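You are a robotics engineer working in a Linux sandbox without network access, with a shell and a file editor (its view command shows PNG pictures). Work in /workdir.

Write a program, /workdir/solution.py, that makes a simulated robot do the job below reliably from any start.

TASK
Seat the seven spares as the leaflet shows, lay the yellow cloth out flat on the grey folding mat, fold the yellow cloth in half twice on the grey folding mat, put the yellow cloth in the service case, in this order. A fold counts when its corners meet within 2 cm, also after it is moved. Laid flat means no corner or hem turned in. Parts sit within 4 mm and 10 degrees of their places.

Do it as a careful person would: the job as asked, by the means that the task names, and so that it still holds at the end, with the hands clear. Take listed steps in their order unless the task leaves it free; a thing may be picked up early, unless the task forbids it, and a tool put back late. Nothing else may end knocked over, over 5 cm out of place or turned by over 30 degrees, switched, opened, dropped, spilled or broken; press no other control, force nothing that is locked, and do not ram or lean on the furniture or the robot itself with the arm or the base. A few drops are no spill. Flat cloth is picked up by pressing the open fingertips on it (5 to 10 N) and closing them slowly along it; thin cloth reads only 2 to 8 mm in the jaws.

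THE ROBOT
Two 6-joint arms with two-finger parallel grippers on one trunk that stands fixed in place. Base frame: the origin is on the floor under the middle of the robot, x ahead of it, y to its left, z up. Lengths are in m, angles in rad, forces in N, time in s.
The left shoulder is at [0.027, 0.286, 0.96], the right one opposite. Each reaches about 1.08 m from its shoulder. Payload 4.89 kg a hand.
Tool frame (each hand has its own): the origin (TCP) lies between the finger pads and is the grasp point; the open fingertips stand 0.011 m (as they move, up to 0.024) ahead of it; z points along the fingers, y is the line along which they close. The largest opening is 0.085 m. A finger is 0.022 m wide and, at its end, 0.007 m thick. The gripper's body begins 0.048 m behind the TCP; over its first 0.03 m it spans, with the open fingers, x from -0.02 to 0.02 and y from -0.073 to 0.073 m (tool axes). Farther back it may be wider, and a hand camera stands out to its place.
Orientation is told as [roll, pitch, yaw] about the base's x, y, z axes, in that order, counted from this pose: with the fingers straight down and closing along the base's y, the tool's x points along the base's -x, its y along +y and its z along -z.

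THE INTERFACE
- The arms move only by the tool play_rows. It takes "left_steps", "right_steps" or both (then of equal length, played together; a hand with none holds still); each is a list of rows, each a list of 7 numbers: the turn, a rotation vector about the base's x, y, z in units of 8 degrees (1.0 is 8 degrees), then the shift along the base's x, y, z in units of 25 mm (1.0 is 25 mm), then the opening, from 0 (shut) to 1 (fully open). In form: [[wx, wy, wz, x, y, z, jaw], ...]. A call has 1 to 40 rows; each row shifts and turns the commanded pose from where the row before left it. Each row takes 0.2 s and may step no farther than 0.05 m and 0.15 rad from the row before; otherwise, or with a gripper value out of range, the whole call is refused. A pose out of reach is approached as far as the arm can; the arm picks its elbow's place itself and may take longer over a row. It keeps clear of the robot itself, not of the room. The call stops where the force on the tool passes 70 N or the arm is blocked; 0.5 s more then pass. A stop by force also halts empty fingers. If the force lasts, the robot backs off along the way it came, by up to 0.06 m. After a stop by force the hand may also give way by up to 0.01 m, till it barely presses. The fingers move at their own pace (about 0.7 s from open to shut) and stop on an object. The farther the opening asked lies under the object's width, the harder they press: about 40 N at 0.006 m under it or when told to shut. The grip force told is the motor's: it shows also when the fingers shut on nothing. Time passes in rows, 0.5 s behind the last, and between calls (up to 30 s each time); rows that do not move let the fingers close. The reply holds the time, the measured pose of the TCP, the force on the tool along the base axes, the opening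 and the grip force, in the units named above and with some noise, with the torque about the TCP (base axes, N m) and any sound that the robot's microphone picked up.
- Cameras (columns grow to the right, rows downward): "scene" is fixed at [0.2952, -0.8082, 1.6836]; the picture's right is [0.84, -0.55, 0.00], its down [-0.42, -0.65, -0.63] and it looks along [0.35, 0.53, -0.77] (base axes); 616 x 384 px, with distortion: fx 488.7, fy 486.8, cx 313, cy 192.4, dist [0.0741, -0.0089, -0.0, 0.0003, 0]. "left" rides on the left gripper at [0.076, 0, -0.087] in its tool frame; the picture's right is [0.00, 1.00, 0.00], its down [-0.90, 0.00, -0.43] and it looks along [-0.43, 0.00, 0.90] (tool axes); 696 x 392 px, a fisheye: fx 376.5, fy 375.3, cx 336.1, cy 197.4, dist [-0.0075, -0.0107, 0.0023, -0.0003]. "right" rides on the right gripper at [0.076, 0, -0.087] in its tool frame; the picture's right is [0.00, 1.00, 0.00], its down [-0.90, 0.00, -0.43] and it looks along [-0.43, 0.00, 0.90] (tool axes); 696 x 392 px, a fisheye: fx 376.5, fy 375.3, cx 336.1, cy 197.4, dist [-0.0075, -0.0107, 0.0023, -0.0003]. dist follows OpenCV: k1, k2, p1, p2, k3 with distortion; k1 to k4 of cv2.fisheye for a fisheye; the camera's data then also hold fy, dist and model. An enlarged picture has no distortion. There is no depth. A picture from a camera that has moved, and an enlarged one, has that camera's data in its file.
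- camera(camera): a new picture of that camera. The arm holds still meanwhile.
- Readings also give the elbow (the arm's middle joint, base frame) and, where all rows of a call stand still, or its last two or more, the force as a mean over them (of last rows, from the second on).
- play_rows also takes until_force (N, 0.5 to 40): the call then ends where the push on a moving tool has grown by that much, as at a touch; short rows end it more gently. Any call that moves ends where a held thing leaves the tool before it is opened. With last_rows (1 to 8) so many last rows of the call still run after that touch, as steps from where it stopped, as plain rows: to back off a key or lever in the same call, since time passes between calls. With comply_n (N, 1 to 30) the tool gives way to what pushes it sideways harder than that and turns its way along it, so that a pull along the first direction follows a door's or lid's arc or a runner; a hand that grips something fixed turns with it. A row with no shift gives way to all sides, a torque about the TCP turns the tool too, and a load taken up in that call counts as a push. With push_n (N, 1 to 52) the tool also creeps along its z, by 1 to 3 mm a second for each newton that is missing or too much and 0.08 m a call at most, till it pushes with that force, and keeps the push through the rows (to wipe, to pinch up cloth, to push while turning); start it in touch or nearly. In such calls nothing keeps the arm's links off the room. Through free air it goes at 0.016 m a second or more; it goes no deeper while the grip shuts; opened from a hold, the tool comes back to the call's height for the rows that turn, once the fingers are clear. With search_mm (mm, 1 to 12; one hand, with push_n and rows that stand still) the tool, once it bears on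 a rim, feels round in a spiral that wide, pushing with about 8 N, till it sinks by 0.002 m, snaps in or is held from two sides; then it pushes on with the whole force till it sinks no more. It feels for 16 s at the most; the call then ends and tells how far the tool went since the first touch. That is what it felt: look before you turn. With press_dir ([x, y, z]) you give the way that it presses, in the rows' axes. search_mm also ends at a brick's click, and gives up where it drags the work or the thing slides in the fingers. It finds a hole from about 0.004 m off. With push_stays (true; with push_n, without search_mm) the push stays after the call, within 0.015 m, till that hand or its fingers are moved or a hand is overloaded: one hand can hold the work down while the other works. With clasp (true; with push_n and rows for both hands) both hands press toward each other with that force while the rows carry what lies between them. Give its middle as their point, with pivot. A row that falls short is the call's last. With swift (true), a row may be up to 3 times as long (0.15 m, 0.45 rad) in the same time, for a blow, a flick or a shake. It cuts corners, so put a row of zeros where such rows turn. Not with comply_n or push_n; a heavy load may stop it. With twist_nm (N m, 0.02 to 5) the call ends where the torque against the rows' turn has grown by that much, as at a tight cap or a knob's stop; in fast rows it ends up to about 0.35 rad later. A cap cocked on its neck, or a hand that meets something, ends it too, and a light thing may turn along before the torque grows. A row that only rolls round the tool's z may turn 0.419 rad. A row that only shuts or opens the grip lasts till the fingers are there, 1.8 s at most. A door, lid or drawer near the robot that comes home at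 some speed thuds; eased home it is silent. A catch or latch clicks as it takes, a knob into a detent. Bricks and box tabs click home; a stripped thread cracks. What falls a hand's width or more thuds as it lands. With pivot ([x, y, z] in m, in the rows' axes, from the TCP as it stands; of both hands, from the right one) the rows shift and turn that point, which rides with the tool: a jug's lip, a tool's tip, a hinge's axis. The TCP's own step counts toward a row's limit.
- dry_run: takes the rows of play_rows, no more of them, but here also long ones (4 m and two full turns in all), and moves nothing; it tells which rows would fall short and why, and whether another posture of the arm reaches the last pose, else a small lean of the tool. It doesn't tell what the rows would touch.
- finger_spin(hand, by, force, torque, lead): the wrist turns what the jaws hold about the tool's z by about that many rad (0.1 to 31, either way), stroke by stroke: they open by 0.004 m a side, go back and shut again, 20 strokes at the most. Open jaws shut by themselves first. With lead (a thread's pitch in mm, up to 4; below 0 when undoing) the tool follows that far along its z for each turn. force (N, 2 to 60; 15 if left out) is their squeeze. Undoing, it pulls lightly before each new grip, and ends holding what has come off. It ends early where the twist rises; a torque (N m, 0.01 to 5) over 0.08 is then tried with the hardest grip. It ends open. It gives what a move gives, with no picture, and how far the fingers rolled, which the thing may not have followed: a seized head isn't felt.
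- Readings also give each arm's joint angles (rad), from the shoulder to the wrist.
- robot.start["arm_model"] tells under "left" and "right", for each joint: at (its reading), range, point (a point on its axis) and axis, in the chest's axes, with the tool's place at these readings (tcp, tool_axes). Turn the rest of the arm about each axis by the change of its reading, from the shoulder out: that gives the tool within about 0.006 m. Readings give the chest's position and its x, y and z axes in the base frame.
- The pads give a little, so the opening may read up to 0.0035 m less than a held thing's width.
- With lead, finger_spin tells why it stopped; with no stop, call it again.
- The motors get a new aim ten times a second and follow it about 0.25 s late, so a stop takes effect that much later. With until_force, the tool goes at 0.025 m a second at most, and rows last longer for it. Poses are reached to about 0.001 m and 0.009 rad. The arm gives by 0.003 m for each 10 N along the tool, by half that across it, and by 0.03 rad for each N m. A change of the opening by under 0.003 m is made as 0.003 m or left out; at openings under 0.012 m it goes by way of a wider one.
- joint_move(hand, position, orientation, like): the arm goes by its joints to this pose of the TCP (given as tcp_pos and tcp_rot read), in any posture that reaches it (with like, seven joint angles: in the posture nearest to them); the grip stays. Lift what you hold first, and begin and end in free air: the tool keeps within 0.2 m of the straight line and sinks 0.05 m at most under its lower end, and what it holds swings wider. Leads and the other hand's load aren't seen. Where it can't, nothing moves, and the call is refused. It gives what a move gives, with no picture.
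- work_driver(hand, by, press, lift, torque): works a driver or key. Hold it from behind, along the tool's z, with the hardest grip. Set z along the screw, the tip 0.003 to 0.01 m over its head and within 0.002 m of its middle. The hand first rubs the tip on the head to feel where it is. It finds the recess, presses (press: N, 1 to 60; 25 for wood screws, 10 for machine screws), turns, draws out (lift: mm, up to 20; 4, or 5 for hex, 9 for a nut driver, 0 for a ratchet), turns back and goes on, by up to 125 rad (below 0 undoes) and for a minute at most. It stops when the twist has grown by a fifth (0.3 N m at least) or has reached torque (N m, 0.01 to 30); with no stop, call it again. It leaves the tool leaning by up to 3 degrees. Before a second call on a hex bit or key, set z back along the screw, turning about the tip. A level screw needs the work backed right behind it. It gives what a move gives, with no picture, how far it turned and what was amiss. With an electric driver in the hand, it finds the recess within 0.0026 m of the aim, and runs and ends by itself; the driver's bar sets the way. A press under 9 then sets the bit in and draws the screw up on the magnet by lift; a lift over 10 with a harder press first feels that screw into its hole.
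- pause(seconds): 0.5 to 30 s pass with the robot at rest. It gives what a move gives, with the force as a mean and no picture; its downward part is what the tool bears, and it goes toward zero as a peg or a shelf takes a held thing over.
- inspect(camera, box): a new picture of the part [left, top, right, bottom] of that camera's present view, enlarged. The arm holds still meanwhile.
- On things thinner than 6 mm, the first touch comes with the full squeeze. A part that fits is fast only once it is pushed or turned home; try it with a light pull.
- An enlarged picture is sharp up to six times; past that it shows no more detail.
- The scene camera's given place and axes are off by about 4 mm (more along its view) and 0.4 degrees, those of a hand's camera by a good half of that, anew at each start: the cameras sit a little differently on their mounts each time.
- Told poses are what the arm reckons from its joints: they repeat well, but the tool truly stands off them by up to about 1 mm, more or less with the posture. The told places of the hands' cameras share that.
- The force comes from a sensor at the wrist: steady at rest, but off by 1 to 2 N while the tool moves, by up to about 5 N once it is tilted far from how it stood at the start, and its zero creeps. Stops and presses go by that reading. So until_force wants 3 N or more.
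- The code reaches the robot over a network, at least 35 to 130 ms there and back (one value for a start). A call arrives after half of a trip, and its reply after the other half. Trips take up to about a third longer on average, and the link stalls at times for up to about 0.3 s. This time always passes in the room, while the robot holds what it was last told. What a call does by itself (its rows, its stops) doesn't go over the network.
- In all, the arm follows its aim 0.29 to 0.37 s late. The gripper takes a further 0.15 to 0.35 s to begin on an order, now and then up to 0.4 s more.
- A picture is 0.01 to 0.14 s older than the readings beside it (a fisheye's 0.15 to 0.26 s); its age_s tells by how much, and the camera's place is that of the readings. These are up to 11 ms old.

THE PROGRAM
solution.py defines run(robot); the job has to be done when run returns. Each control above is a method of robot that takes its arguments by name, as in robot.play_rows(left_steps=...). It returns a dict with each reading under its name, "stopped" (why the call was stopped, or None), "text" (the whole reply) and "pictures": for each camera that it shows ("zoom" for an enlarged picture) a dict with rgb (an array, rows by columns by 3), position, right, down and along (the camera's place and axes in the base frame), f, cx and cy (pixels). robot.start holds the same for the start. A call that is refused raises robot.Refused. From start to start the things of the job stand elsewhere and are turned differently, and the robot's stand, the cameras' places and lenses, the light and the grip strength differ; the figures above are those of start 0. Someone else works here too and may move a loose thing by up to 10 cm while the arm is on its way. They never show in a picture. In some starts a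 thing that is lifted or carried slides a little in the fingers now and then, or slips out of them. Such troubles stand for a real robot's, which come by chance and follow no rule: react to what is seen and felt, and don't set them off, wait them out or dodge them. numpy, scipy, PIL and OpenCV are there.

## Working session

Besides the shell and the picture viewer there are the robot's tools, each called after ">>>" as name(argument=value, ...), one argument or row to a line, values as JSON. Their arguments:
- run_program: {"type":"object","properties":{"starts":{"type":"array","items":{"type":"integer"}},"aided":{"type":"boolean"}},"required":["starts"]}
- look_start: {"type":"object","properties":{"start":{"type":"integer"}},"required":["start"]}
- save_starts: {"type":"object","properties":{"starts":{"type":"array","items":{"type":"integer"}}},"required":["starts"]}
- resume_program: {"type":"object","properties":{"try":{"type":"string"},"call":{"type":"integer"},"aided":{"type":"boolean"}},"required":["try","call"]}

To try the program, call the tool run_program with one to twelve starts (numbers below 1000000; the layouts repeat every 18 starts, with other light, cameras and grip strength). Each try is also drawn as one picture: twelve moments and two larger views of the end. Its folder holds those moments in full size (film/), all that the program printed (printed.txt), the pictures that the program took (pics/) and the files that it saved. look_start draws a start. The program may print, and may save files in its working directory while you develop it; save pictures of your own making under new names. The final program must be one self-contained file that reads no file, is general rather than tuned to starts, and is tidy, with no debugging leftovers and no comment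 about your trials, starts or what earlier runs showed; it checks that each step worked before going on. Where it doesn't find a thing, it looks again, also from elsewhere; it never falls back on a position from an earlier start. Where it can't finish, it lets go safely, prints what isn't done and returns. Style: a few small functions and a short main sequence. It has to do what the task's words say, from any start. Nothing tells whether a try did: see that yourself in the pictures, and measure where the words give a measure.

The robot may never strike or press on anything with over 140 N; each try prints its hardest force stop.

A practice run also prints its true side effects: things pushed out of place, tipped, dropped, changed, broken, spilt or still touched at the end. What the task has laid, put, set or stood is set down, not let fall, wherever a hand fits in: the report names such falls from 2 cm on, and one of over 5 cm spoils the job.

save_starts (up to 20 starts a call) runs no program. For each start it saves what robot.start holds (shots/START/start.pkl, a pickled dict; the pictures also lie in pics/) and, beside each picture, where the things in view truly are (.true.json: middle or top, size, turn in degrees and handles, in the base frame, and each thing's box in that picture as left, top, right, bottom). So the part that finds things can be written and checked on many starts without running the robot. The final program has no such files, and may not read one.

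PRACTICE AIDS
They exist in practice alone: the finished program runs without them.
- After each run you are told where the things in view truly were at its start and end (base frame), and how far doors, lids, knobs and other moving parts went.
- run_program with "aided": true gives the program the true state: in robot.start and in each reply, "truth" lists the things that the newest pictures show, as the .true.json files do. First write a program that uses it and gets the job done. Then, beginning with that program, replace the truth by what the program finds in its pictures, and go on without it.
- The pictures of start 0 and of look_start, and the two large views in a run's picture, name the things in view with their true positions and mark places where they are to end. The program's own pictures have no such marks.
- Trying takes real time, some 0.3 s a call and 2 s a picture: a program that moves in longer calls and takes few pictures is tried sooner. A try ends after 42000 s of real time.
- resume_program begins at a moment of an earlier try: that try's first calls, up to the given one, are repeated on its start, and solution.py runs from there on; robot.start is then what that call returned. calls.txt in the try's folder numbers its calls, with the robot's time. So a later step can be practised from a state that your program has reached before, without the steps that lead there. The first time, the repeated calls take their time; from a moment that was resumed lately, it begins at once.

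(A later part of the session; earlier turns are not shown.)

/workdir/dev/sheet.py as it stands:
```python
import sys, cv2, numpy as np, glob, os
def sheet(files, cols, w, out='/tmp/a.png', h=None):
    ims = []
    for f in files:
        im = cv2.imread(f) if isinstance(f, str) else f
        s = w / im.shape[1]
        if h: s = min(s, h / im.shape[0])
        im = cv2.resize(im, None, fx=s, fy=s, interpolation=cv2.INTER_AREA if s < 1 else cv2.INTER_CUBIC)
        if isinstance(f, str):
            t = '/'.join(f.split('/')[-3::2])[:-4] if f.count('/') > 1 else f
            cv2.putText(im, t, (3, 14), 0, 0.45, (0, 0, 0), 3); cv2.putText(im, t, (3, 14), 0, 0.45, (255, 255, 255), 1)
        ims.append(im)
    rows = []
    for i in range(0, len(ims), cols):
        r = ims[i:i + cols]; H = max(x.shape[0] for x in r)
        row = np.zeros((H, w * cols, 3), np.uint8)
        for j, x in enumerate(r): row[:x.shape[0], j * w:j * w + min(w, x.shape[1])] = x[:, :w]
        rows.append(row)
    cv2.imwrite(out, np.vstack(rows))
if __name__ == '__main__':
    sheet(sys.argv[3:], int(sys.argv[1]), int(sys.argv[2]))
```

>>> run_program(
  starts=[0,1,3,5,8,9,13,14,16,17],
  aided=true,
)

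```text
start 0: the program ran to its end; ended at 576 s after 248 calls; force stops 0; side effects: none; picture: runs/031_start0/film.png
truly, at the start (base frame, m): oil bottle middle [0.934, -0.503, 0.782], turned -118.0 degrees; grease pot middle [0.675, -0.454, 0.762], turned -106.0 degrees; filter cartridge middle [0.686, -0.575, 0.764], turned 101.0 degrees; spare relay middle [0.744, -0.593, 0.762], turned -172.0 degrees; shock absorber middle [0.751, -0.52, 0.77], turned -180.0 degrees; suction cup middle [0.637, -0.559, 0.761], turned 163.0 degrees; suction cup middle [0.776, -0.453, 0.761], turned 144.0 degrees; yellow cloth middle [0.683, 0.315, 0.757], its own corners [[0.713, 0.378, 0.741], [0.668, 0.319, 0.741], [0.639, 0.185, 0.741], [0.685, 0.328, 0.776]], 21% lying open; grey folding mat top [0.688, -0.007, 0.742], turned -90.0 degrees; case top [0.611, -0.3, 0.744], turned -90.0 degrees
truly, at the end (base frame, m): oil bottle middle [0.934, -0.503, 0.782], turned -118.0 degrees; grease pot middle [0.675, -0.454, 0.762], turned -106.0 degrees; filter cartridge middle [0.686, -0.575, 0.764], turned 101.0 degrees; spare relay middle [0.744, -0.593, 0.762], turned -172.0 degrees; shock absorber middle [0.751, -0.52, 0.77], turned -180.0 degrees; suction cup middle [0.637, -0.559, 0.761], turned 163.0 degrees; suction cup middle [0.776, -0.453, 0.761], turned 144.0 degrees; yellow cloth middle [0.682, 0.006, 0.743], its own corners [[0.809, 0.142, 0.755], [0.558, 0.123, 0.757], [0.549, -0.134, 0.743], [0.818, -0.121, 0.757]], 100% lying open; grey folding mat top [0.688, -0.007, 0.742], turned -90.0 degrees; case top [0.611, -0.3, 0.744], turned -90.0 degrees; leaflet middle [1.011, -0.241, 0.873], turned -93.0 degrees; service case middle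 [0.67, -0.3, 0.752], turned -90.0 degrees
not done: the cloth could not be laid flat

start 1: the program ran to its end; ended at 686 s after 295 calls; force stops 0; side effects: none; picture: runs/031_start1/film.png
truly, at the start (base frame, m): oil bottle middle [0.94, -0.318, 0.782], turned -106.0 degrees; grease pot middle [0.653, -0.298, 0.762], turned 153.0 degrees; filter cartridge middle [0.619, -0.382, 0.764], turned -80.0 degrees; spare relay middle [0.674, -0.489, 0.762], turned -115.0 degrees; shock absorber middle [0.721, -0.434, 0.77], turned 25.0 degrees; suction cup middle [0.855, -0.425, 0.761], turned -136.0 degrees; suction cup middle [0.769, -0.311, 0.761], turned -42.0 degrees; yellow cloth middle [0.759, 0.424, 0.756], its own corners [[0.757, 0.506, 0.741], [0.727, 0.438, 0.742], [0.779, 0.29, 0.743], [0.815, 0.422, 0.741]], 22% lying open; grey folding mat top [0.788, 0.143, 0.742], turned -90.0 degrees; case top [0.711, -0.15, 0.744], turned -90.0 degrees; service case middle [0.77, -0.15, 0.752], turned -90.0 degrees
truly, at the end (base frame, m): oil bottle middle [0.94, -0.318, 0.782], turned -106.0 degrees; grease pot middle [0.653, -0.298, 0.762], turned 153.0 degrees; filter cartridge middle [0.619, -0.382, 0.764], turned -80.0 degrees; spare relay middle [0.674, -0.489, 0.762], turned -115.0 degrees; shock absorber middle [0.721, -0.434, 0.77], turned 25.0 degrees; suction cup middle [0.855, -0.425, 0.761], turned -136.0 degrees; suction cup middle [0.769, -0.311, 0.761], turned -42.0 degrees; yellow cloth middle [0.78, 0.148, 0.744], its own corners [[0.649, 0.008, 0.743], [0.906, 0.031, 0.743], [0.914, 0.289, 0.743], [0.651, 0.268, 0.756]], 98% lying open; grey folding mat top [0.788, 0.143, 0.742], turned -90.0 degrees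; case top [0.711, -0.15, 0.744], turned -90.0 degrees; service case middle [0.77, -0.15, 0.752], turned -90.0 degrees; leaflet middle [1.109, -0.19, 0.873], turned -98.0 degrees
not done: the cloth could not be laid flat

start 3: the program ran to its end; ended at 571 s after 236 calls; force stops 0; side effects: none; picture: runs/031_start3/film.png
truly, at the start (base frame, m): oil bottle middle [0.897, -0.367, 0.782], turned -72.0 degrees; grease pot middle [0.801, -0.446, 0.762], turned -34.0 degrees; filter cartridge middle [0.823, -0.366, 0.764], turned 146.0 degrees; spare relay middle [0.675, -0.389, 0.762], turned -39.0 degrees; shock absorber middle [0.879, -0.519, 0.77], turned 53.0 degrees; suction cup middle [0.674, -0.519, 0.761], turned -158.0 degrees; suction cup middle [0.975, -0.364, 0.761], turned 104.0 degrees; yellow cloth middle [0.827, 0.386, 0.758], its own corners [[0.811, 0.461, 0.741], [0.803, 0.382, 0.743], [0.812, 0.254, 0.743], [0.818, 0.41, 0.8]], 20% lying open; grey folding mat top [0.788, 0.093, 0.742], turned -90.0 degrees; case top [0.711, -0.2, 0.744], turned -90.0 degrees; service case middle [0.77, -0.2, 0.752], turned -90.0 degrees
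truly, at the end (base frame, m): oil bottle middle [0.897, -0.367, 0.782], turned -72.0 degrees; grease pot middle [0.801, -0.446, 0.762], turned -34.0 degrees; filter cartridge middle [0.823, -0.366, 0.764], turned 146.0 degrees; spare relay middle [0.675, -0.389, 0.762], turned -39.0 degrees; shock absorber middle [0.879, -0.519, 0.77], turned 53.0 degrees; suction cup middle [0.674, -0.519, 0.761], turned -158.0 degrees; suction cup middle [0.975, -0.364, 0.761], turned 104.0 degrees; yellow cloth middle [0.783, 0.097, 0.743], its own corners [[0.913, 0.242, 0.747], [0.64, 0.224, 0.743], [0.651, -0.045, 0.743], [0.912, -0.02, 0.747]], 100% lying open; grey folding mat top [0.788, 0.093, 0.742], turned -90.0 degrees; case top [0.714, -0.268, 0.744], turned -83.0 degrees; service case middle [0.773, -0.261, 0.752], turned -83.0 degrees; leaflet middle [1.148, -0.215, 0.873], turned -90.0 degrees
not done: the cloth could not be laid flat

start 5: the program ran to its end; ended at 548 s after 240 calls; force stops 0; side effects: none; picture: runs/031_start5/film.png
truly, at the start (base frame, m): oil bottle middle [0.745, -0.353, 0.782], turned -79.0 degrees; grease pot middle [0.556, -0.467, 0.762], turned -44.0 degrees; filter cartridge middle [0.623, -0.359, 0.764], turned -164.0 degrees; spare relay middle [0.72, -0.419, 0.762], turned -159.0 degrees; shock absorber middle [0.656, -0.448, 0.77], turned -2.0 degrees; suction cup middle [0.812, -0.382, 0.761], turned -62.0 degrees; suction cup middle [0.687, -0.347, 0.761], turned 118.0 degrees; yellow cloth middle [0.692, 0.316, 0.759], its own corners [[0.726, 0.387, 0.741], [0.675, 0.313, 0.742], [0.617, 0.207, 0.743], [0.639, 0.377, 0.745]], 27% lying open; grey folding mat top [0.688, 0.093, 0.742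], turned -90.0 degrees; case top [0.611, -0.2, 0.744], turned -90.0 degrees; service case middle [0.67, -0.2, 0.752], turned -90.0 degrees; leaflet middle [0.985, -0.148, 0.873], turned -90.0 degrees
truly, at the end (base frame, m): oil bottle middle [0.745, -0.353, 0.782], turned -79.0 degrees; grease pot middle [0.556, -0.467, 0.762], turned -44.0 degrees; filter cartridge middle [0.623, -0.359, 0.764], turned -164.0 degrees; spare relay middle [0.72, -0.419, 0.762], turned -159.0 degrees; shock absorber middle [0.656, -0.448, 0.77], turned -2.0 degrees; suction cup middle [0.812, -0.382, 0.761], turned -62.0 degrees; suction cup middle [0.687, -0.347, 0.761], turned 118.0 degrees; yellow cloth middle [0.675, 0.098, 0.744], its own corners [[0.545, -0.042, 0.743], [0.54, 0.223, 0.751], [0.802, 0.233, 0.757], [0.813, -0.02, 0.743]], 98% lying open; grey folding mat top [0.688, 0.093, 0.742], turned -90.0 degrees; case top [0.611, -0.2, 0.744], turned -90.0 degrees; leaflet middle [0.985, -0.148, 0.873], turned -90.0 degrees; service case middle [0.67, -0.2, 0.752], turned -90.0 degrees
not done: the cloth could not be laid flat

start 8: the program ran to its end; ended at 588 s after 255 calls; force stops 0; side effects: none; picture: runs/031_start8/film.png
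truly, at the start (base frame, m): oil bottle middle [0.915, -0.437, 0.782], turned -35.0 degrees; grease pot middle [0.866, -0.615, 0.762], turned 156.0 degrees; filter cartridge middle [0.664, -0.47, 0.764], turned -76.0 degrees; spare relay middle [0.787, -0.508, 0.762], turned 1.0 degrees; shock absorber middle [0.716, -0.5, 0.77], turned 161.0 degrees; suction cup middle [0.672, -0.546, 0.761], turned 86.0 degrees; suction cup middle [0.764, -0.58, 0.761], turned 141.0 degrees; yellow cloth middle [0.816, 0.244, 0.756], its own corners [[0.833, 0.31, 0.741], [0.793, 0.242, 0.742], [0.776, 0.12, 0.749], [0.844, 0.247, 0.774]], 20% lying open; grey folding mat top [0.788, -0.007, 0.742], turned -90.0 degrees; case top [0.711, -0.3, 0.744], turned -90.0 degrees
truly, at the end (base frame, m): oil bottle middle [0.915, -0.437, 0.782], turned -35.0 degrees; grease pot middle [0.866, -0.615, 0.762], turned 156.0 degrees; filter cartridge middle [0.664, -0.47, 0.764], turned -76.0 degrees; spare relay middle [0.787, -0.508, 0.762], turned 1.0 degrees; shock absorber middle [0.716, -0.5, 0.77], turned 161.0 degrees; suction cup middle [0.672, -0.546, 0.761], turned 86.0 degrees; suction cup middle [0.764, -0.58, 0.761], turned 141.0 degrees; yellow cloth middle [0.794, 0.051, 0.744], its own corners [[0.668, 0.191, 0.741], [0.931, 0.171, 0.75], [0.922, -0.095, 0.751], [0.65, -0.076, 0.743]], 98% lying open; grey folding mat top [0.788, -0.007, 0.742], turned -90.0 degrees; case top [0.711, -0.3, 0.744], turned -90.0 degrees; service case middle [0.77, -0.3, 0.752], turned -90.0 degrees
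not done: the cloth could not be laid flat

start 9: the program ran to its end; ended at 598 s after 259 calls; force stops 0; side effects: none; picture: runs/031_start9/film.png
truly, at the start (base frame, m): oil bottle middle [0.596, -0.418, 0.782], turned -74.0 degrees; grease pot middle [0.727, -0.577, 0.762], turned 83.0 degrees; filter cartridge middle [0.535, -0.46, 0.764], turned -36.0 degrees; spare relay middle [0.771, -0.384, 0.762], turned -3.0 degrees; shock absorber middle [0.689, -0.383, 0.77], turned -36.0 degrees; suction cup middle [0.827, -0.437, 0.761], turned 128.0 degrees; suction cup middle [0.541, -0.405, 0.761], turned -92.0 degrees; yellow cloth middle [0.605, 0.3, 0.759], its own corners [[0.656, 0.361, 0.741], [0.65, 0.301, 0.741], [0.52, 0.244, 0.741], [0.649, 0.259, 0.741]], 24% lying open; grey folding mat top [0.688, 0.043, 0.742], turned -90.0 degrees; case top [0.611, -0.25, 0.744], turned -90.0 degrees; service case middle [0.67, -0.25, 0.752], turned -90.0 degrees; leaflet middle [0.996, -0.174, 0.873], turned -104.0 degrees
truly, at the end (base frame, m): oil bottle middle [0.596, -0.418, 0.782], turned -74.0 degrees; grease pot middle [0.727, -0.577, 0.762], turned 83.0 degrees; filter cartridge middle [0.535, -0.46, 0.764], turned -36.0 degrees; spare relay middle [0.771, -0.384, 0.762], turned -3.0 degrees; shock absorber middle [0.689, -0.383, 0.77], turned -36.0 degrees; suction cup middle [0.827, -0.437, 0.761], turned 128.0 degrees; suction cup middle [0.541, -0.405, 0.761], turned -92.0 degrees; yellow cloth middle [0.682, 0.065, 0.743], its own corners [[0.551, 0.208, 0.743], [0.819, 0.188, 0.751], [0.811, -0.075, 0.753], [0.542, -0.062, 0.743]], 99% lying open; grey folding mat top [0.688, 0.043, 0.742], turned -90.0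 degrees; case top [0.671, -0.239, 0.744], turned -95.0 degrees; service case middle [0.729, -0.244, 0.752], turned -95.0 degrees; leaflet middle [1.007, -0.174, 0.873], turned -102.0 degrees
not done: the cloth could not be laid flat

start 13: the program ran to its end; ended at 568 s after 237 calls; force stops 0; side effects: none; picture: runs/031_start13/film.png
truly, at the start (base frame, m): oil bottle middle [0.629, -0.302, 0.782], turned 110.0 degrees; grease pot middle [0.757, -0.445, 0.762], turned -88.0 degrees; filter cartridge middle [0.938, -0.156, 0.764], turned -130.0 degrees; spare relay middle [0.847, -0.306, 0.762], turned -53.0 degrees; shock absorber middle [0.693, -0.402, 0.77], turned -120.0 degrees; suction cup middle [0.921, -0.241, 0.761], turned -131.0 degrees; suction cup middle [0.77, -0.298, 0.761], turned 11.0 degrees; yellow cloth middle [0.667, 0.476, 0.757], its own corners [[0.698, 0.539, 0.741], [0.663, 0.471, 0.741], [0.618, 0.352, 0.748], [0.591, 0.523, 0.741]], 27% lying open; grey folding mat top [0.738, 0.193, 0.742], turned -90.0 degrees; case top [0.661, -0.1, 0.744], turned -90.0 degrees; service case middle [0.72, -0.1, 0.752], turned -90.0 degrees
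truly, at the end (base frame, m): oil bottle middle [0.629, -0.302, 0.782], turned 110.0 degrees; grease pot middle [0.757, -0.445, 0.762], turned -88.0 degrees; filter cartridge middle [0.938, -0.156, 0.764], turned -130.0 degrees; spare relay middle [0.847, -0.306, 0.762], turned -53.0 degrees; shock absorber middle [0.693, -0.402, 0.77], turned -120.0 degrees; suction cup middle [0.921, -0.241, 0.761], turned -131.0 degrees; suction cup middle [0.77, -0.298, 0.761], turned 11.0 degrees; yellow cloth middle [0.735, 0.225, 0.743], its own corners [[0.601, 0.364, 0.743], [0.601, 0.1, 0.75], [0.863, 0.088, 0.755], [0.865, 0.345, 0.758]], 99% lying open; grey folding mat top [0.738, 0.193, 0.742], turned -90.0 degrees; case top [0.661, -0.1, 0.744], turned -90.0 degrees; service case middle [0.72, -0.1, 0.752], turned -90.0 degrees
not done: the cloth could not be laid flat

start 14: the program ran to its end; ended at 604 s after 255 calls; force stops 0; side effects: none; picture: runs/031_start14/film.png
truly, at the start (base frame, m): oil bottle middle [0.74, -0.381, 0.782], turned -55.0 degrees; grease pot middle [0.772, -0.297, 0.762], turned 154.0 degrees; filter cartridge middle [0.901, -0.245, 0.764], turned 14.0 degrees; spare relay middle [0.696, -0.284, 0.762], turned 16.0 degrees; shock absorber middle [0.582, -0.279, 0.77], turned -59.0 degrees; suction cup middle [0.528, -0.294, 0.761], turned 20.0 degrees; suction cup middle [0.531, -0.45, 0.761], turned 20.0 degrees; yellow cloth middle [0.675, 0.438, 0.757], its own corners [[0.701, 0.497, 0.741], [0.661, 0.436, 0.742], [0.589, 0.335, 0.743], [0.711, 0.442, 0.769]], 20% lying open; grey folding mat top [0.688, 0.193, 0.742], turned -90.0 degrees; case top [0.611, -0.1, 0.744], turned -90.0 degrees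; service case middle [0.67, -0.1, 0.752], turned -90.0 degrees
truly, at the end (base frame, m): oil bottle middle [0.74, -0.381, 0.782], turned -55.0 degrees; grease pot middle [0.772, -0.297, 0.762], turned 154.0 degrees; filter cartridge middle [0.901, -0.245, 0.764], turned 14.0 degrees; spare relay middle [0.696, -0.284, 0.762], turned 16.0 degrees; shock absorber middle [0.582, -0.279, 0.77], turned -59.0 degrees; suction cup middle [0.528, -0.294, 0.761], turned 20.0 degrees; suction cup middle [0.531, -0.45, 0.761], turned 20.0 degrees; yellow cloth middle [0.739, 0.142, 0.743], its own corners [[0.873, 0.277, 0.752], [0.608, 0.268, 0.754], [0.605, 0.002, 0.741], [0.87, 0.016, 0.743]], 100% lying open; grey folding mat top [0.688, 0.193, 0.742], turned -90.0 degrees; case top [0.611, -0.1, 0.744], turned -90.0 degrees; service case middle [0.67, -0.1, 0.752], turned -90.0 degrees
not done: the cloth could not be laid flat

start 16: the program ran to its end; ended at 721 s after 318 calls; force stops 0; side effects: none; picture: runs/031_start16/film.png
truly, at the start (base frame, m): oil bottle middle [0.754, -0.432, 0.782], turned -143.0 degrees; grease pot middle [0.824, -0.38, 0.762], turned 177.0 degrees; filter cartridge middle [0.637, -0.333, 0.764], turned -78.0 degrees; spare relay middle [0.693, -0.33, 0.762], turned -74.0 degrees; shock absorber middle [0.846, -0.465, 0.77], turned -45.0 degrees; suction cup middle [0.656, -0.427, 0.761], turned 129.0 degrees; suction cup middle [0.949, -0.363, 0.761], turned 12.0 degrees; yellow cloth middle [0.826, 0.31, 0.759], its own corners [[0.852, 0.401, 0.741], [0.829, 0.318, 0.741], [0.781, 0.179, 0.743], [0.742, 0.338, 0.741]], 28% lying open; grey folding mat top [0.788, 0.093, 0.742], turned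 -90.0 degrees; case top [0.711, -0.2, 0.744], turned -90.0 degrees; service case middle [0.77, -0.2, 0.752], turned -90.0 degrees
truly, at the end (base frame, m): oil bottle middle [0.754, -0.432, 0.782], turned -143.0 degrees; grease pot middle [0.824, -0.38, 0.762], turned 177.0 degrees; filter cartridge middle [0.637, -0.333, 0.764], turned -78.0 degrees; spare relay middle [0.693, -0.33, 0.762], turned -74.0 degrees; shock absorber middle [0.846, -0.465, 0.77], turned -45.0 degrees; suction cup middle [0.656, -0.427, 0.761], turned 129.0 degrees; suction cup middle [0.949, -0.363, 0.761], turned 12.0 degrees; yellow cloth middle [0.764, 0.106, 0.744], its own corners [[0.633, -0.034, 0.751], [0.895, -0.01, 0.762], [0.899, 0.24, 0.743], [0.632, 0.236, 0.753]], 98% lying open; grey folding mat top [0.788, 0.093, 0.742], turned -90.0 degrees; case top [0.711, -0.2, 0.744], turned -90.0 degrees; service case middle [0.77, -0.2, 0.752], turned -90.0 degrees
not done: the cloth could not be laid flat

start 17: the program ran to its end; ended at 204 s after 118 calls; force stops 0; side effects: sk cloth on the floor; picture: runs/031_start17/film.png
truly, at the start (base frame, m): oil bottle middle [0.477, -0.294, 0.782], turned -4.0 degrees; grease pot middle [0.381, -0.353, 0.762], turned -58.0 degrees; filter cartridge middle [0.485, -0.496, 0.764], turned 82.0 degrees; spare relay middle [0.562, -0.474, 0.762], turned 3.0 degrees; shock absorber middle [0.65, -0.379, 0.77], turned -166.0 degrees; suction cup middle [0.568, -0.39, 0.761], turned 111.0 degrees; suction cup middle [0.623, -0.282, 0.761], turned -71.0 degrees; yellow cloth middle [0.442, 0.478, 0.756], its own corners [[0.406, 0.552, 0.741], [0.406, 0.464, 0.743], [0.455, 0.348, 0.741], [0.505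, 0.466, 0.747]], 23% lying open; grey folding mat top [0.488, 0.143, 0.742], turned -90.0 degrees; case top [0.411, -0.15, 0.744], turned -90.0 degrees; service case middle [0.47, -0.15, 0.752], turned -90.0 degrees; leaflet middle [0.81, -0.159, 0.873], turned -91.0 degrees
truly, at the end (base frame, m): oil bottle middle [0.477, -0.294, 0.782], turned -4.0 degrees; grease pot middle [0.381, -0.353, 0.762], turned -58.0 degrees; filter cartridge middle [0.485, -0.496, 0.764], turned 82.0 degrees; spare relay middle [0.562, -0.474, 0.762], turned 3.0 degrees; shock absorber middle [0.65, -0.379, 0.77], turned -166.0 degrees; suction cup middle [0.568, -0.39, 0.761], turned 111.0 degrees; suction cup middle [0.623, -0.282, 0.761], turned -71.0 degrees; yellow cloth middle [0.248, 0.06, 0.024], its own corners [[0.168, 0.176, 0.018], [0.166, 0.036, 0.077], [0.232, -0.045, 0.003], [0.276, 0.101, 0.001]], 32% lying open; grey folding mat top [0.488, 0.143, 0.742], turned -90.0 degrees; case top [0.411, -0.15, 0.744], turned -90.0 degrees; service case middle [0.47, -0.15, 0.752], turned -90.0 degrees; yellow plug middle [0.462, 0.814, 0.747], turned -90.0 degrees; leaflet middle [0.81, -0.159, 0.873], turned -91.0 degrees
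not done: the cloth was not found
```

```bash
cd /workdir; for R in runs/031_*; do echo $R $(grep -c '  cloth' $R/log.txt) $(grep '  cloth' $R/log.txt | awk '{print $5"/"$6}') $(tail -1 $R/log.txt | cut -c1-100); done
```

```text
runs/031_start0 16 0.21/0.21 0.38/0.39 0.40/0.4 0.39/0.4 0.62/0.6 1.02/1.0 1.01/1.0 1.01/1.0 1.02/0.99 1.02/1.0 1.01/0.99 1.01/0.99 1.00/0.98 1.00/0.98 0.99/0.99 1.01/0.99 not done the cloth could not be laid flat
runs/031_start1 21 0.20/0.22 0.24/0.27 0.25/0.28 0.38/0.39 0.39/0.4 0.31/0.33 0.33/0.34 0.42/0.42 0.42/0.44 0.46/0.5 0.50/0.51 0.29/0.33 0.32/0.35 0.41/0.43 0.81/0.79 0.98/0.96 1.00/0.99 0.99/0.99 1.00/0.99 0.99/0.97 1.00/0.99 not done the cloth could not be laid flat
runs/031_start13 15 0.27/0.27 0.51/0.53 0.53/0.54 0.68/0.69 1.00/0.99 1.00/0.99 1.01/0.99 1.02/1.0 1.00/0.98 1.01/0.99 1.00/0.98 1.01/0.99 1.01/0.98 1.02/1.0 1.00/0.99 not done the cloth could not be laid flat
runs/031_start14 16 0.19/0.2 0.45/0.47 0.46/0.48 0.49/0.51 0.97/0.95 0.99/0.98 0.99/0.98 1.01/0.99 1.01/0.99 0.99/0.98 1.01/1.0 1.01/1.0 1.01/1.0 0.99/0.98 1.01/0.99 1.02/1.0 not done the cloth could not be laid flat
runs/031_start16 23 0.29/0.28 0.31/0.33 0.32/0.34 0.42/0.44 0.36/0.37 0.32/0.34 0.37/0.37 0.43/0.44 0.46/0.46 0.37/0.38 0.44/0.44 0.30/0.33 0.67/0.66 0.26/0.28 0.49/0.47 0.30/0.33 0.33/0.34 0.35/0.37 0.92/0.91 0.95/0.94 1.00/1.0 1.01/0.98 0.99/0.98 not done the cloth could not be laid flat
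runs/031_start17 4 0.21/0.23 0.41/0.43 0.42/0.43 0.48/0.51 not done the cloth was not found
runs/031_start3 16 0.18/0.2 0.34/0.35 0.36/0.36 0.42/0.44 0.89/0.86 0.89/0.86 1.02/1.0 1.02/1.0 1.01/0.99 1.01/0.99 1.01/0.99 1.01/0.99 1.00/1.0 1.01/1.0 1.00/0.98 1.01/0.99 not done the cloth could not be laid flat
runs/031_start5 16 0.27/0.27 0.36/0.36 0.38/0.37 0.58/0.58 0.59/0.58 0.87/0.86 0.88/0.87 0.90/0.89 0.99/0.97 1.00/0.98 0.99/0.99 1.00/0.99 1.00/1.0 1.00/1.0 0.99/0.98 1.00/1.0 not done the cloth could not be laid flat
runs/031_start8 17 0.20/0.2 0.37/0.4 0.39/0.4 0.43/0.45 0.43/0.43 0.35/0.37 0.38/0.41 0.65/0.64 0.73/0.72 0.89/0.87 0.92/0.9 0.92/0.9 0.99/0.97 1.01/0.99 1.01/0.99 1.01/0.99 0.99/0.98 not done the cloth could not be laid flat
runs/031_start9 16 0.24/0.24 0.36/0.37 0.70/0.65 0.71/0.66 0.68/0.67 0.46/0.45 1.00/0.97 1.00/0.98 0.99/0.97 1.00/0.98 1.00/0.98 1.01/0.99 0.99/0.97 1.00/0.98 1.02/1.0 1.02/1.0 not done the cloth could not be laid flat
```

```bash
cd /workdir; sed -n '/cloth/,$p' runs/031_start17/log.txt | cut -c1-220 | tail -22; echo; grep -h dents runs/031_start{0,3,13}/log.txt | cut -c1-150; python3 dev/sheet.py 8 240 runs/031_start0/sv_*.jpg runs/031_start3/sv_*.jpg runs/031_start17/sv_*.jpg
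```

```text
   corner left Tip(at=array([0.4546, 0.3505]), out=array([-0.4566, -0.8897]), flaw=np.float64(0.35630312610213555), index=np.int64(249)) -27.1652934459772 0.0
   edge left 0.8 0.6
 57   84s( 114) pinch    left  p=[0.4687 0.3762 0.7847] a=[-28.   0.   1.] w=0.0024 F=[-0.2 -0.2 -0.4] g=7
 59   92s( 146) trailed  left  p=[0.4588 0.4236 0.7754] a=[ 1. -0. -0.] w=0.0024 F=[ 0.  -0.9  0.3] g=7
   cloth 62 right area 0.41 0.43 [[0.458, 0.123, 0.743], [0.4, 0.162, 0.745], [0.541, 0.374, 0.741], [0.468, 0.303, 0.743]]
   cloth 70 left area 0.42 0.43 [[0.458, 0.123, 0.743], [0.4, 0.162, 0.745], [0.54, 0.373, 0.741], [0.468, 0.303, 0.743]]
   corner left Tip(at=array([0.4587, 0.1245]), out=array([-0.149 , -0.9888]), flaw=np.float64(0.27012532988689847), index=np.int64(189)) -8.571757589893934 4.736951571734001e-16
   edge left 1.2 -0.0
 76  126s( 232) pinch    left  p=[0.4634 0.1539 0.7857] a=[-9.  0.  1.] w=0.0024 F=[ 0.2  0.3 -0.9] g=3
 78  134s( 261) trailed  left  p=[0.4593 0.4224 0.7762] a=[-0.  0. -0.] w=0.0024 F=[ 0.1 -0.4  0.3] g=3
   cloth 81 right area 0.48 0.51 [[0.46, 0.421, 0.758], [0.561, 0.196, 0.743], [0.454, 0.087, 0.744], [0.355, 0.25, 0.743]]
   neighbour Tip(at=array([0.5589, 0.1911]), out=array([ 0.9639, -0.2664]), flaw=1.5, index=0) 74.55105424531095 0.0
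   edge right 1.6 10.0
 87  154s( 359) pinch    right p=[0.5342 0.2086 0.7852] a=[75. -0.  1.] w=0.0028 F=[-1.1 -0.2  1.4] g=8
 89  159s( 382) taut     left  p=[0.3713 0.2927 1.08  ] a=[-90.   0.   0.] w=0.0020 F=[ 0.  -0.2 -0.7] g=3
 89  159s( 382) taut     right p=[0.3714 0.0315 1.0795] a=[90.  0. -0.] w=0.0028 F=[-1.2  0.2  1.8] g=7
   span 0.256 False [[[0.46, 0.421, 0.758], [0.561, 0.196, 0.743], [0.454, 0.087, 0.744], [0.355, 0.25, 0.743]]]
  SHORT 90 left [  0.5987   0.2887   0.78   -45.       0.       0.       0.    ] [0.2308 0.2909 0.8577] [-90.1263  -0.1146  -0.1719] ["left hand out of reach, approached as far as the arm can: row 10 (row 10: the arm wou
  SHORT 90 right [ 0.5987  0.0365  0.78   45.      0.     -0.      0.    ] [0.2307 0.0351 0.8201] [89.8971 -0.2865  0.1146] ["left hand out of reach, approached as far as the arm can: row 10 (row 10: the arm would meet t
 90  162s( 393) laid     left  p=[0.2308 0.2909 0.8577] a=[-90.  -0.  -0.] w=0.0020 F=[-0.3 -0.5 -0.5] g=3
 90  162s( 393) laid     right p=[0.2307 0.0351 0.8201] a=[90. -0.  0.] w=0.0028 F=[-0.2  0.5  1.1] g=7
not done the cloth was not found

   dents [2.9 2.9 6.9 1.6] [0.7 0.9 0.7 0.8] sides [0.277 0.277 0.277 0.274] diag [0.387 0.394]
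   dents [3.8 9.2 9.1 8.7] [0.7 0.8 0.5 1. ] sides [0.279 0.277 0.272 0.275] diag [0.389 0.391]
   dents [3.9 9.3 6.7 7.2] [0.5 1.1 0.4 0.8] sides [0.279 0.277 0.272 0.275] diag [0.389 0.391]
   dents [ 6.9  3.5 10.6  3.6] [0.4 0.6 1.2 1.2] sides [0.278 0.277 0.276 0.272] diag [0.39  0.391]
   dents [ 6.7  3.3 15.2  4.6] [0.4 0.5 1.  1.1] sides [0.279 0.276 0.276 0.275] diag [0.39  0.392]
   dents [ 4.4  7.6 -1.2 14.1] [0.6 0.4 0.6 0.6] sides [0.278 0.274 0.273 0.275] diag [0.389 0.389]
   dents [ 4.5  7.5 -1.3 11.9] [0.4 0.6 0.7 1. ] sides [0.278 0.274 0.273 0.275] diag [0.389 0.389]
   dents [ 4.5 16.   6.5 12.2] [0.6 1.6 0.3 0.7] sides [0.277 0.272 0.276 0.275] diag [0.389 0.389]
   dents [ 4.4 18.6  6.6 12.1] [0.8 1.8 0.4 0.7] sides [0.278 0.273 0.275 0.275] diag [0.389 0.39 ]
   dents [17.6  1.9 16.6  5.9] [0.3 0.8 1.1 1.5] sides [0.276 0.275 0.275 0.27 ] diag [0.389 0.386]
   dents [13.6  1.1 16.7  5.5] [0.3 1.2 0.4 1.1] sides [0.276 0.274 0.278 0.272] diag [0.393 0.385]
   dents [46.7  0.4 27.9  3.4] [29.  10.5  0.6  3.1] sides [0.232 0.246 0.296 0.318] diag [0.441 0.307]
   dents [46.7  0.7 27.9  3.3] [28.9 10.6  0.5  3.3] sides [0.231 0.247 0.296 0.318] diag [0.441 0.308]
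   dents [ 3.4 11.8  2.2  5. ] [0.7 0.9 0.5 0.3] sides [0.278 0.277 0.277 0.275] diag [0.387 0.396]
   dents [3.2 7.3 2.4 5.1] [0.6 0.5 0.3 0.4] sides [0.278 0.277 0.277 0.275] diag [0.387 0.396]
   dents [ 5.8 11.3  3.7  2.5] [0.9 0.6 0.4 1. ] sides [0.277 0.272 0.275 0.276] diag [0.39  0.387]
   dents [ 5.8 10.9  3.6  2.7] [1.2 0.6 0.4 1.2] sides [0.277 0.272 0.275 0.276] diag [0.39  0.387]
   dents [10.6  4.5  5.   6.2] [1.1 0.7 0.4 1.3] sides [0.278 0.274 0.275 0.271] diag [0.385 0.391]
   dents [15.8  5.9  4.9  5.7] [0.8 0.4 0.1 0.2] sides [0.279 0.274 0.274 0.278] diag [0.391 0.39 ]
   dents [ 3.6 10.3  2.   5.3] [0.4 0.5 0.3 0.7] sides [0.277 0.274 0.269 0.277] diag [0.386 0.389]
   dents [ 3.9 10.   2.   5.5] [0.8 0.8 0.2 0.5] sides [0.277 0.273 0.269 0.277] diag [0.386 0.389]
   dents [14.6  0.7  4.5  5.1] [1.2 0.9 0.2 1.9] sides [0.278 0.271 0.275 0.27 ] diag [0.384 0.39 ]
   dents [17.   2.1  4.6  2.9] [0.8 0.8 0.2 0.5] sides [0.278 0.274 0.274 0.277] diag [0.39  0.389]
   dents [ 2.3 16.1  1.4 11.9] [0.4 1.  0.4 1.8] sides [0.272 0.273 0.278 0.276] diag [0.387 0.39 ]
   dents [ 2.2 14.8  1.2 10.7] [0.7 0.9 0.5 1.4] sides [0.271 0.273 0.278 0.276] diag [0.386 0.39 ]
   dents [14.5  1.   9.3  3.3] [1.1 0.7 0.  0.6] sides [0.272 0.273 0.277 0.276] diag [0.386 0.39 ]
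   dents [12.   0.7  5.5  3.1] [0.9 0.6 0.1 0.6] sides [0.272 0.274 0.279 0.277] diag [0.39  0.389]
   dents [ 4.1 16.8 16.7  9.5] [1.  1.1 0.4 0.4] sides [0.278 0.274 0.272 0.275] diag [0.387 0.391]
   dents [ 4.  15.4  9.6  8.2] [0.8 0.7 0.4 0.3] sides [0.278 0.275 0.273 0.275] diag [0.388 0.39 ]
   dents [14.4 -0.5 10.8  8.7] [0.9 1.  0.4 1.6] sides [0.274 0.27  0.278 0.276] diag [0.389 0.388]
   dents [12.7 -0.2  6.8  8. ] [0.6 0.9 0.6 1.2] sides [0.274 0.274 0.278 0.276] diag [0.392 0.387]
   dents [ 4.4 13.7  0.2  9. ] [0.5 0.9 0.4 1. ] sides [0.276 0.27  0.274 0.277] diag [0.39  0.386]
   dents [ 3.5 13.2  1.5 12.1] [0.5 0.9 0.4 0.6] sides [0.276 0.275 0.277 0.279] diag [0.39  0.392]
   dents [13.4 -1.2 21.   6. ] [0.6 1.4 0.3 1.6] sides [0.27  0.272 0.279 0.277] diag [0.388 0.388]
```

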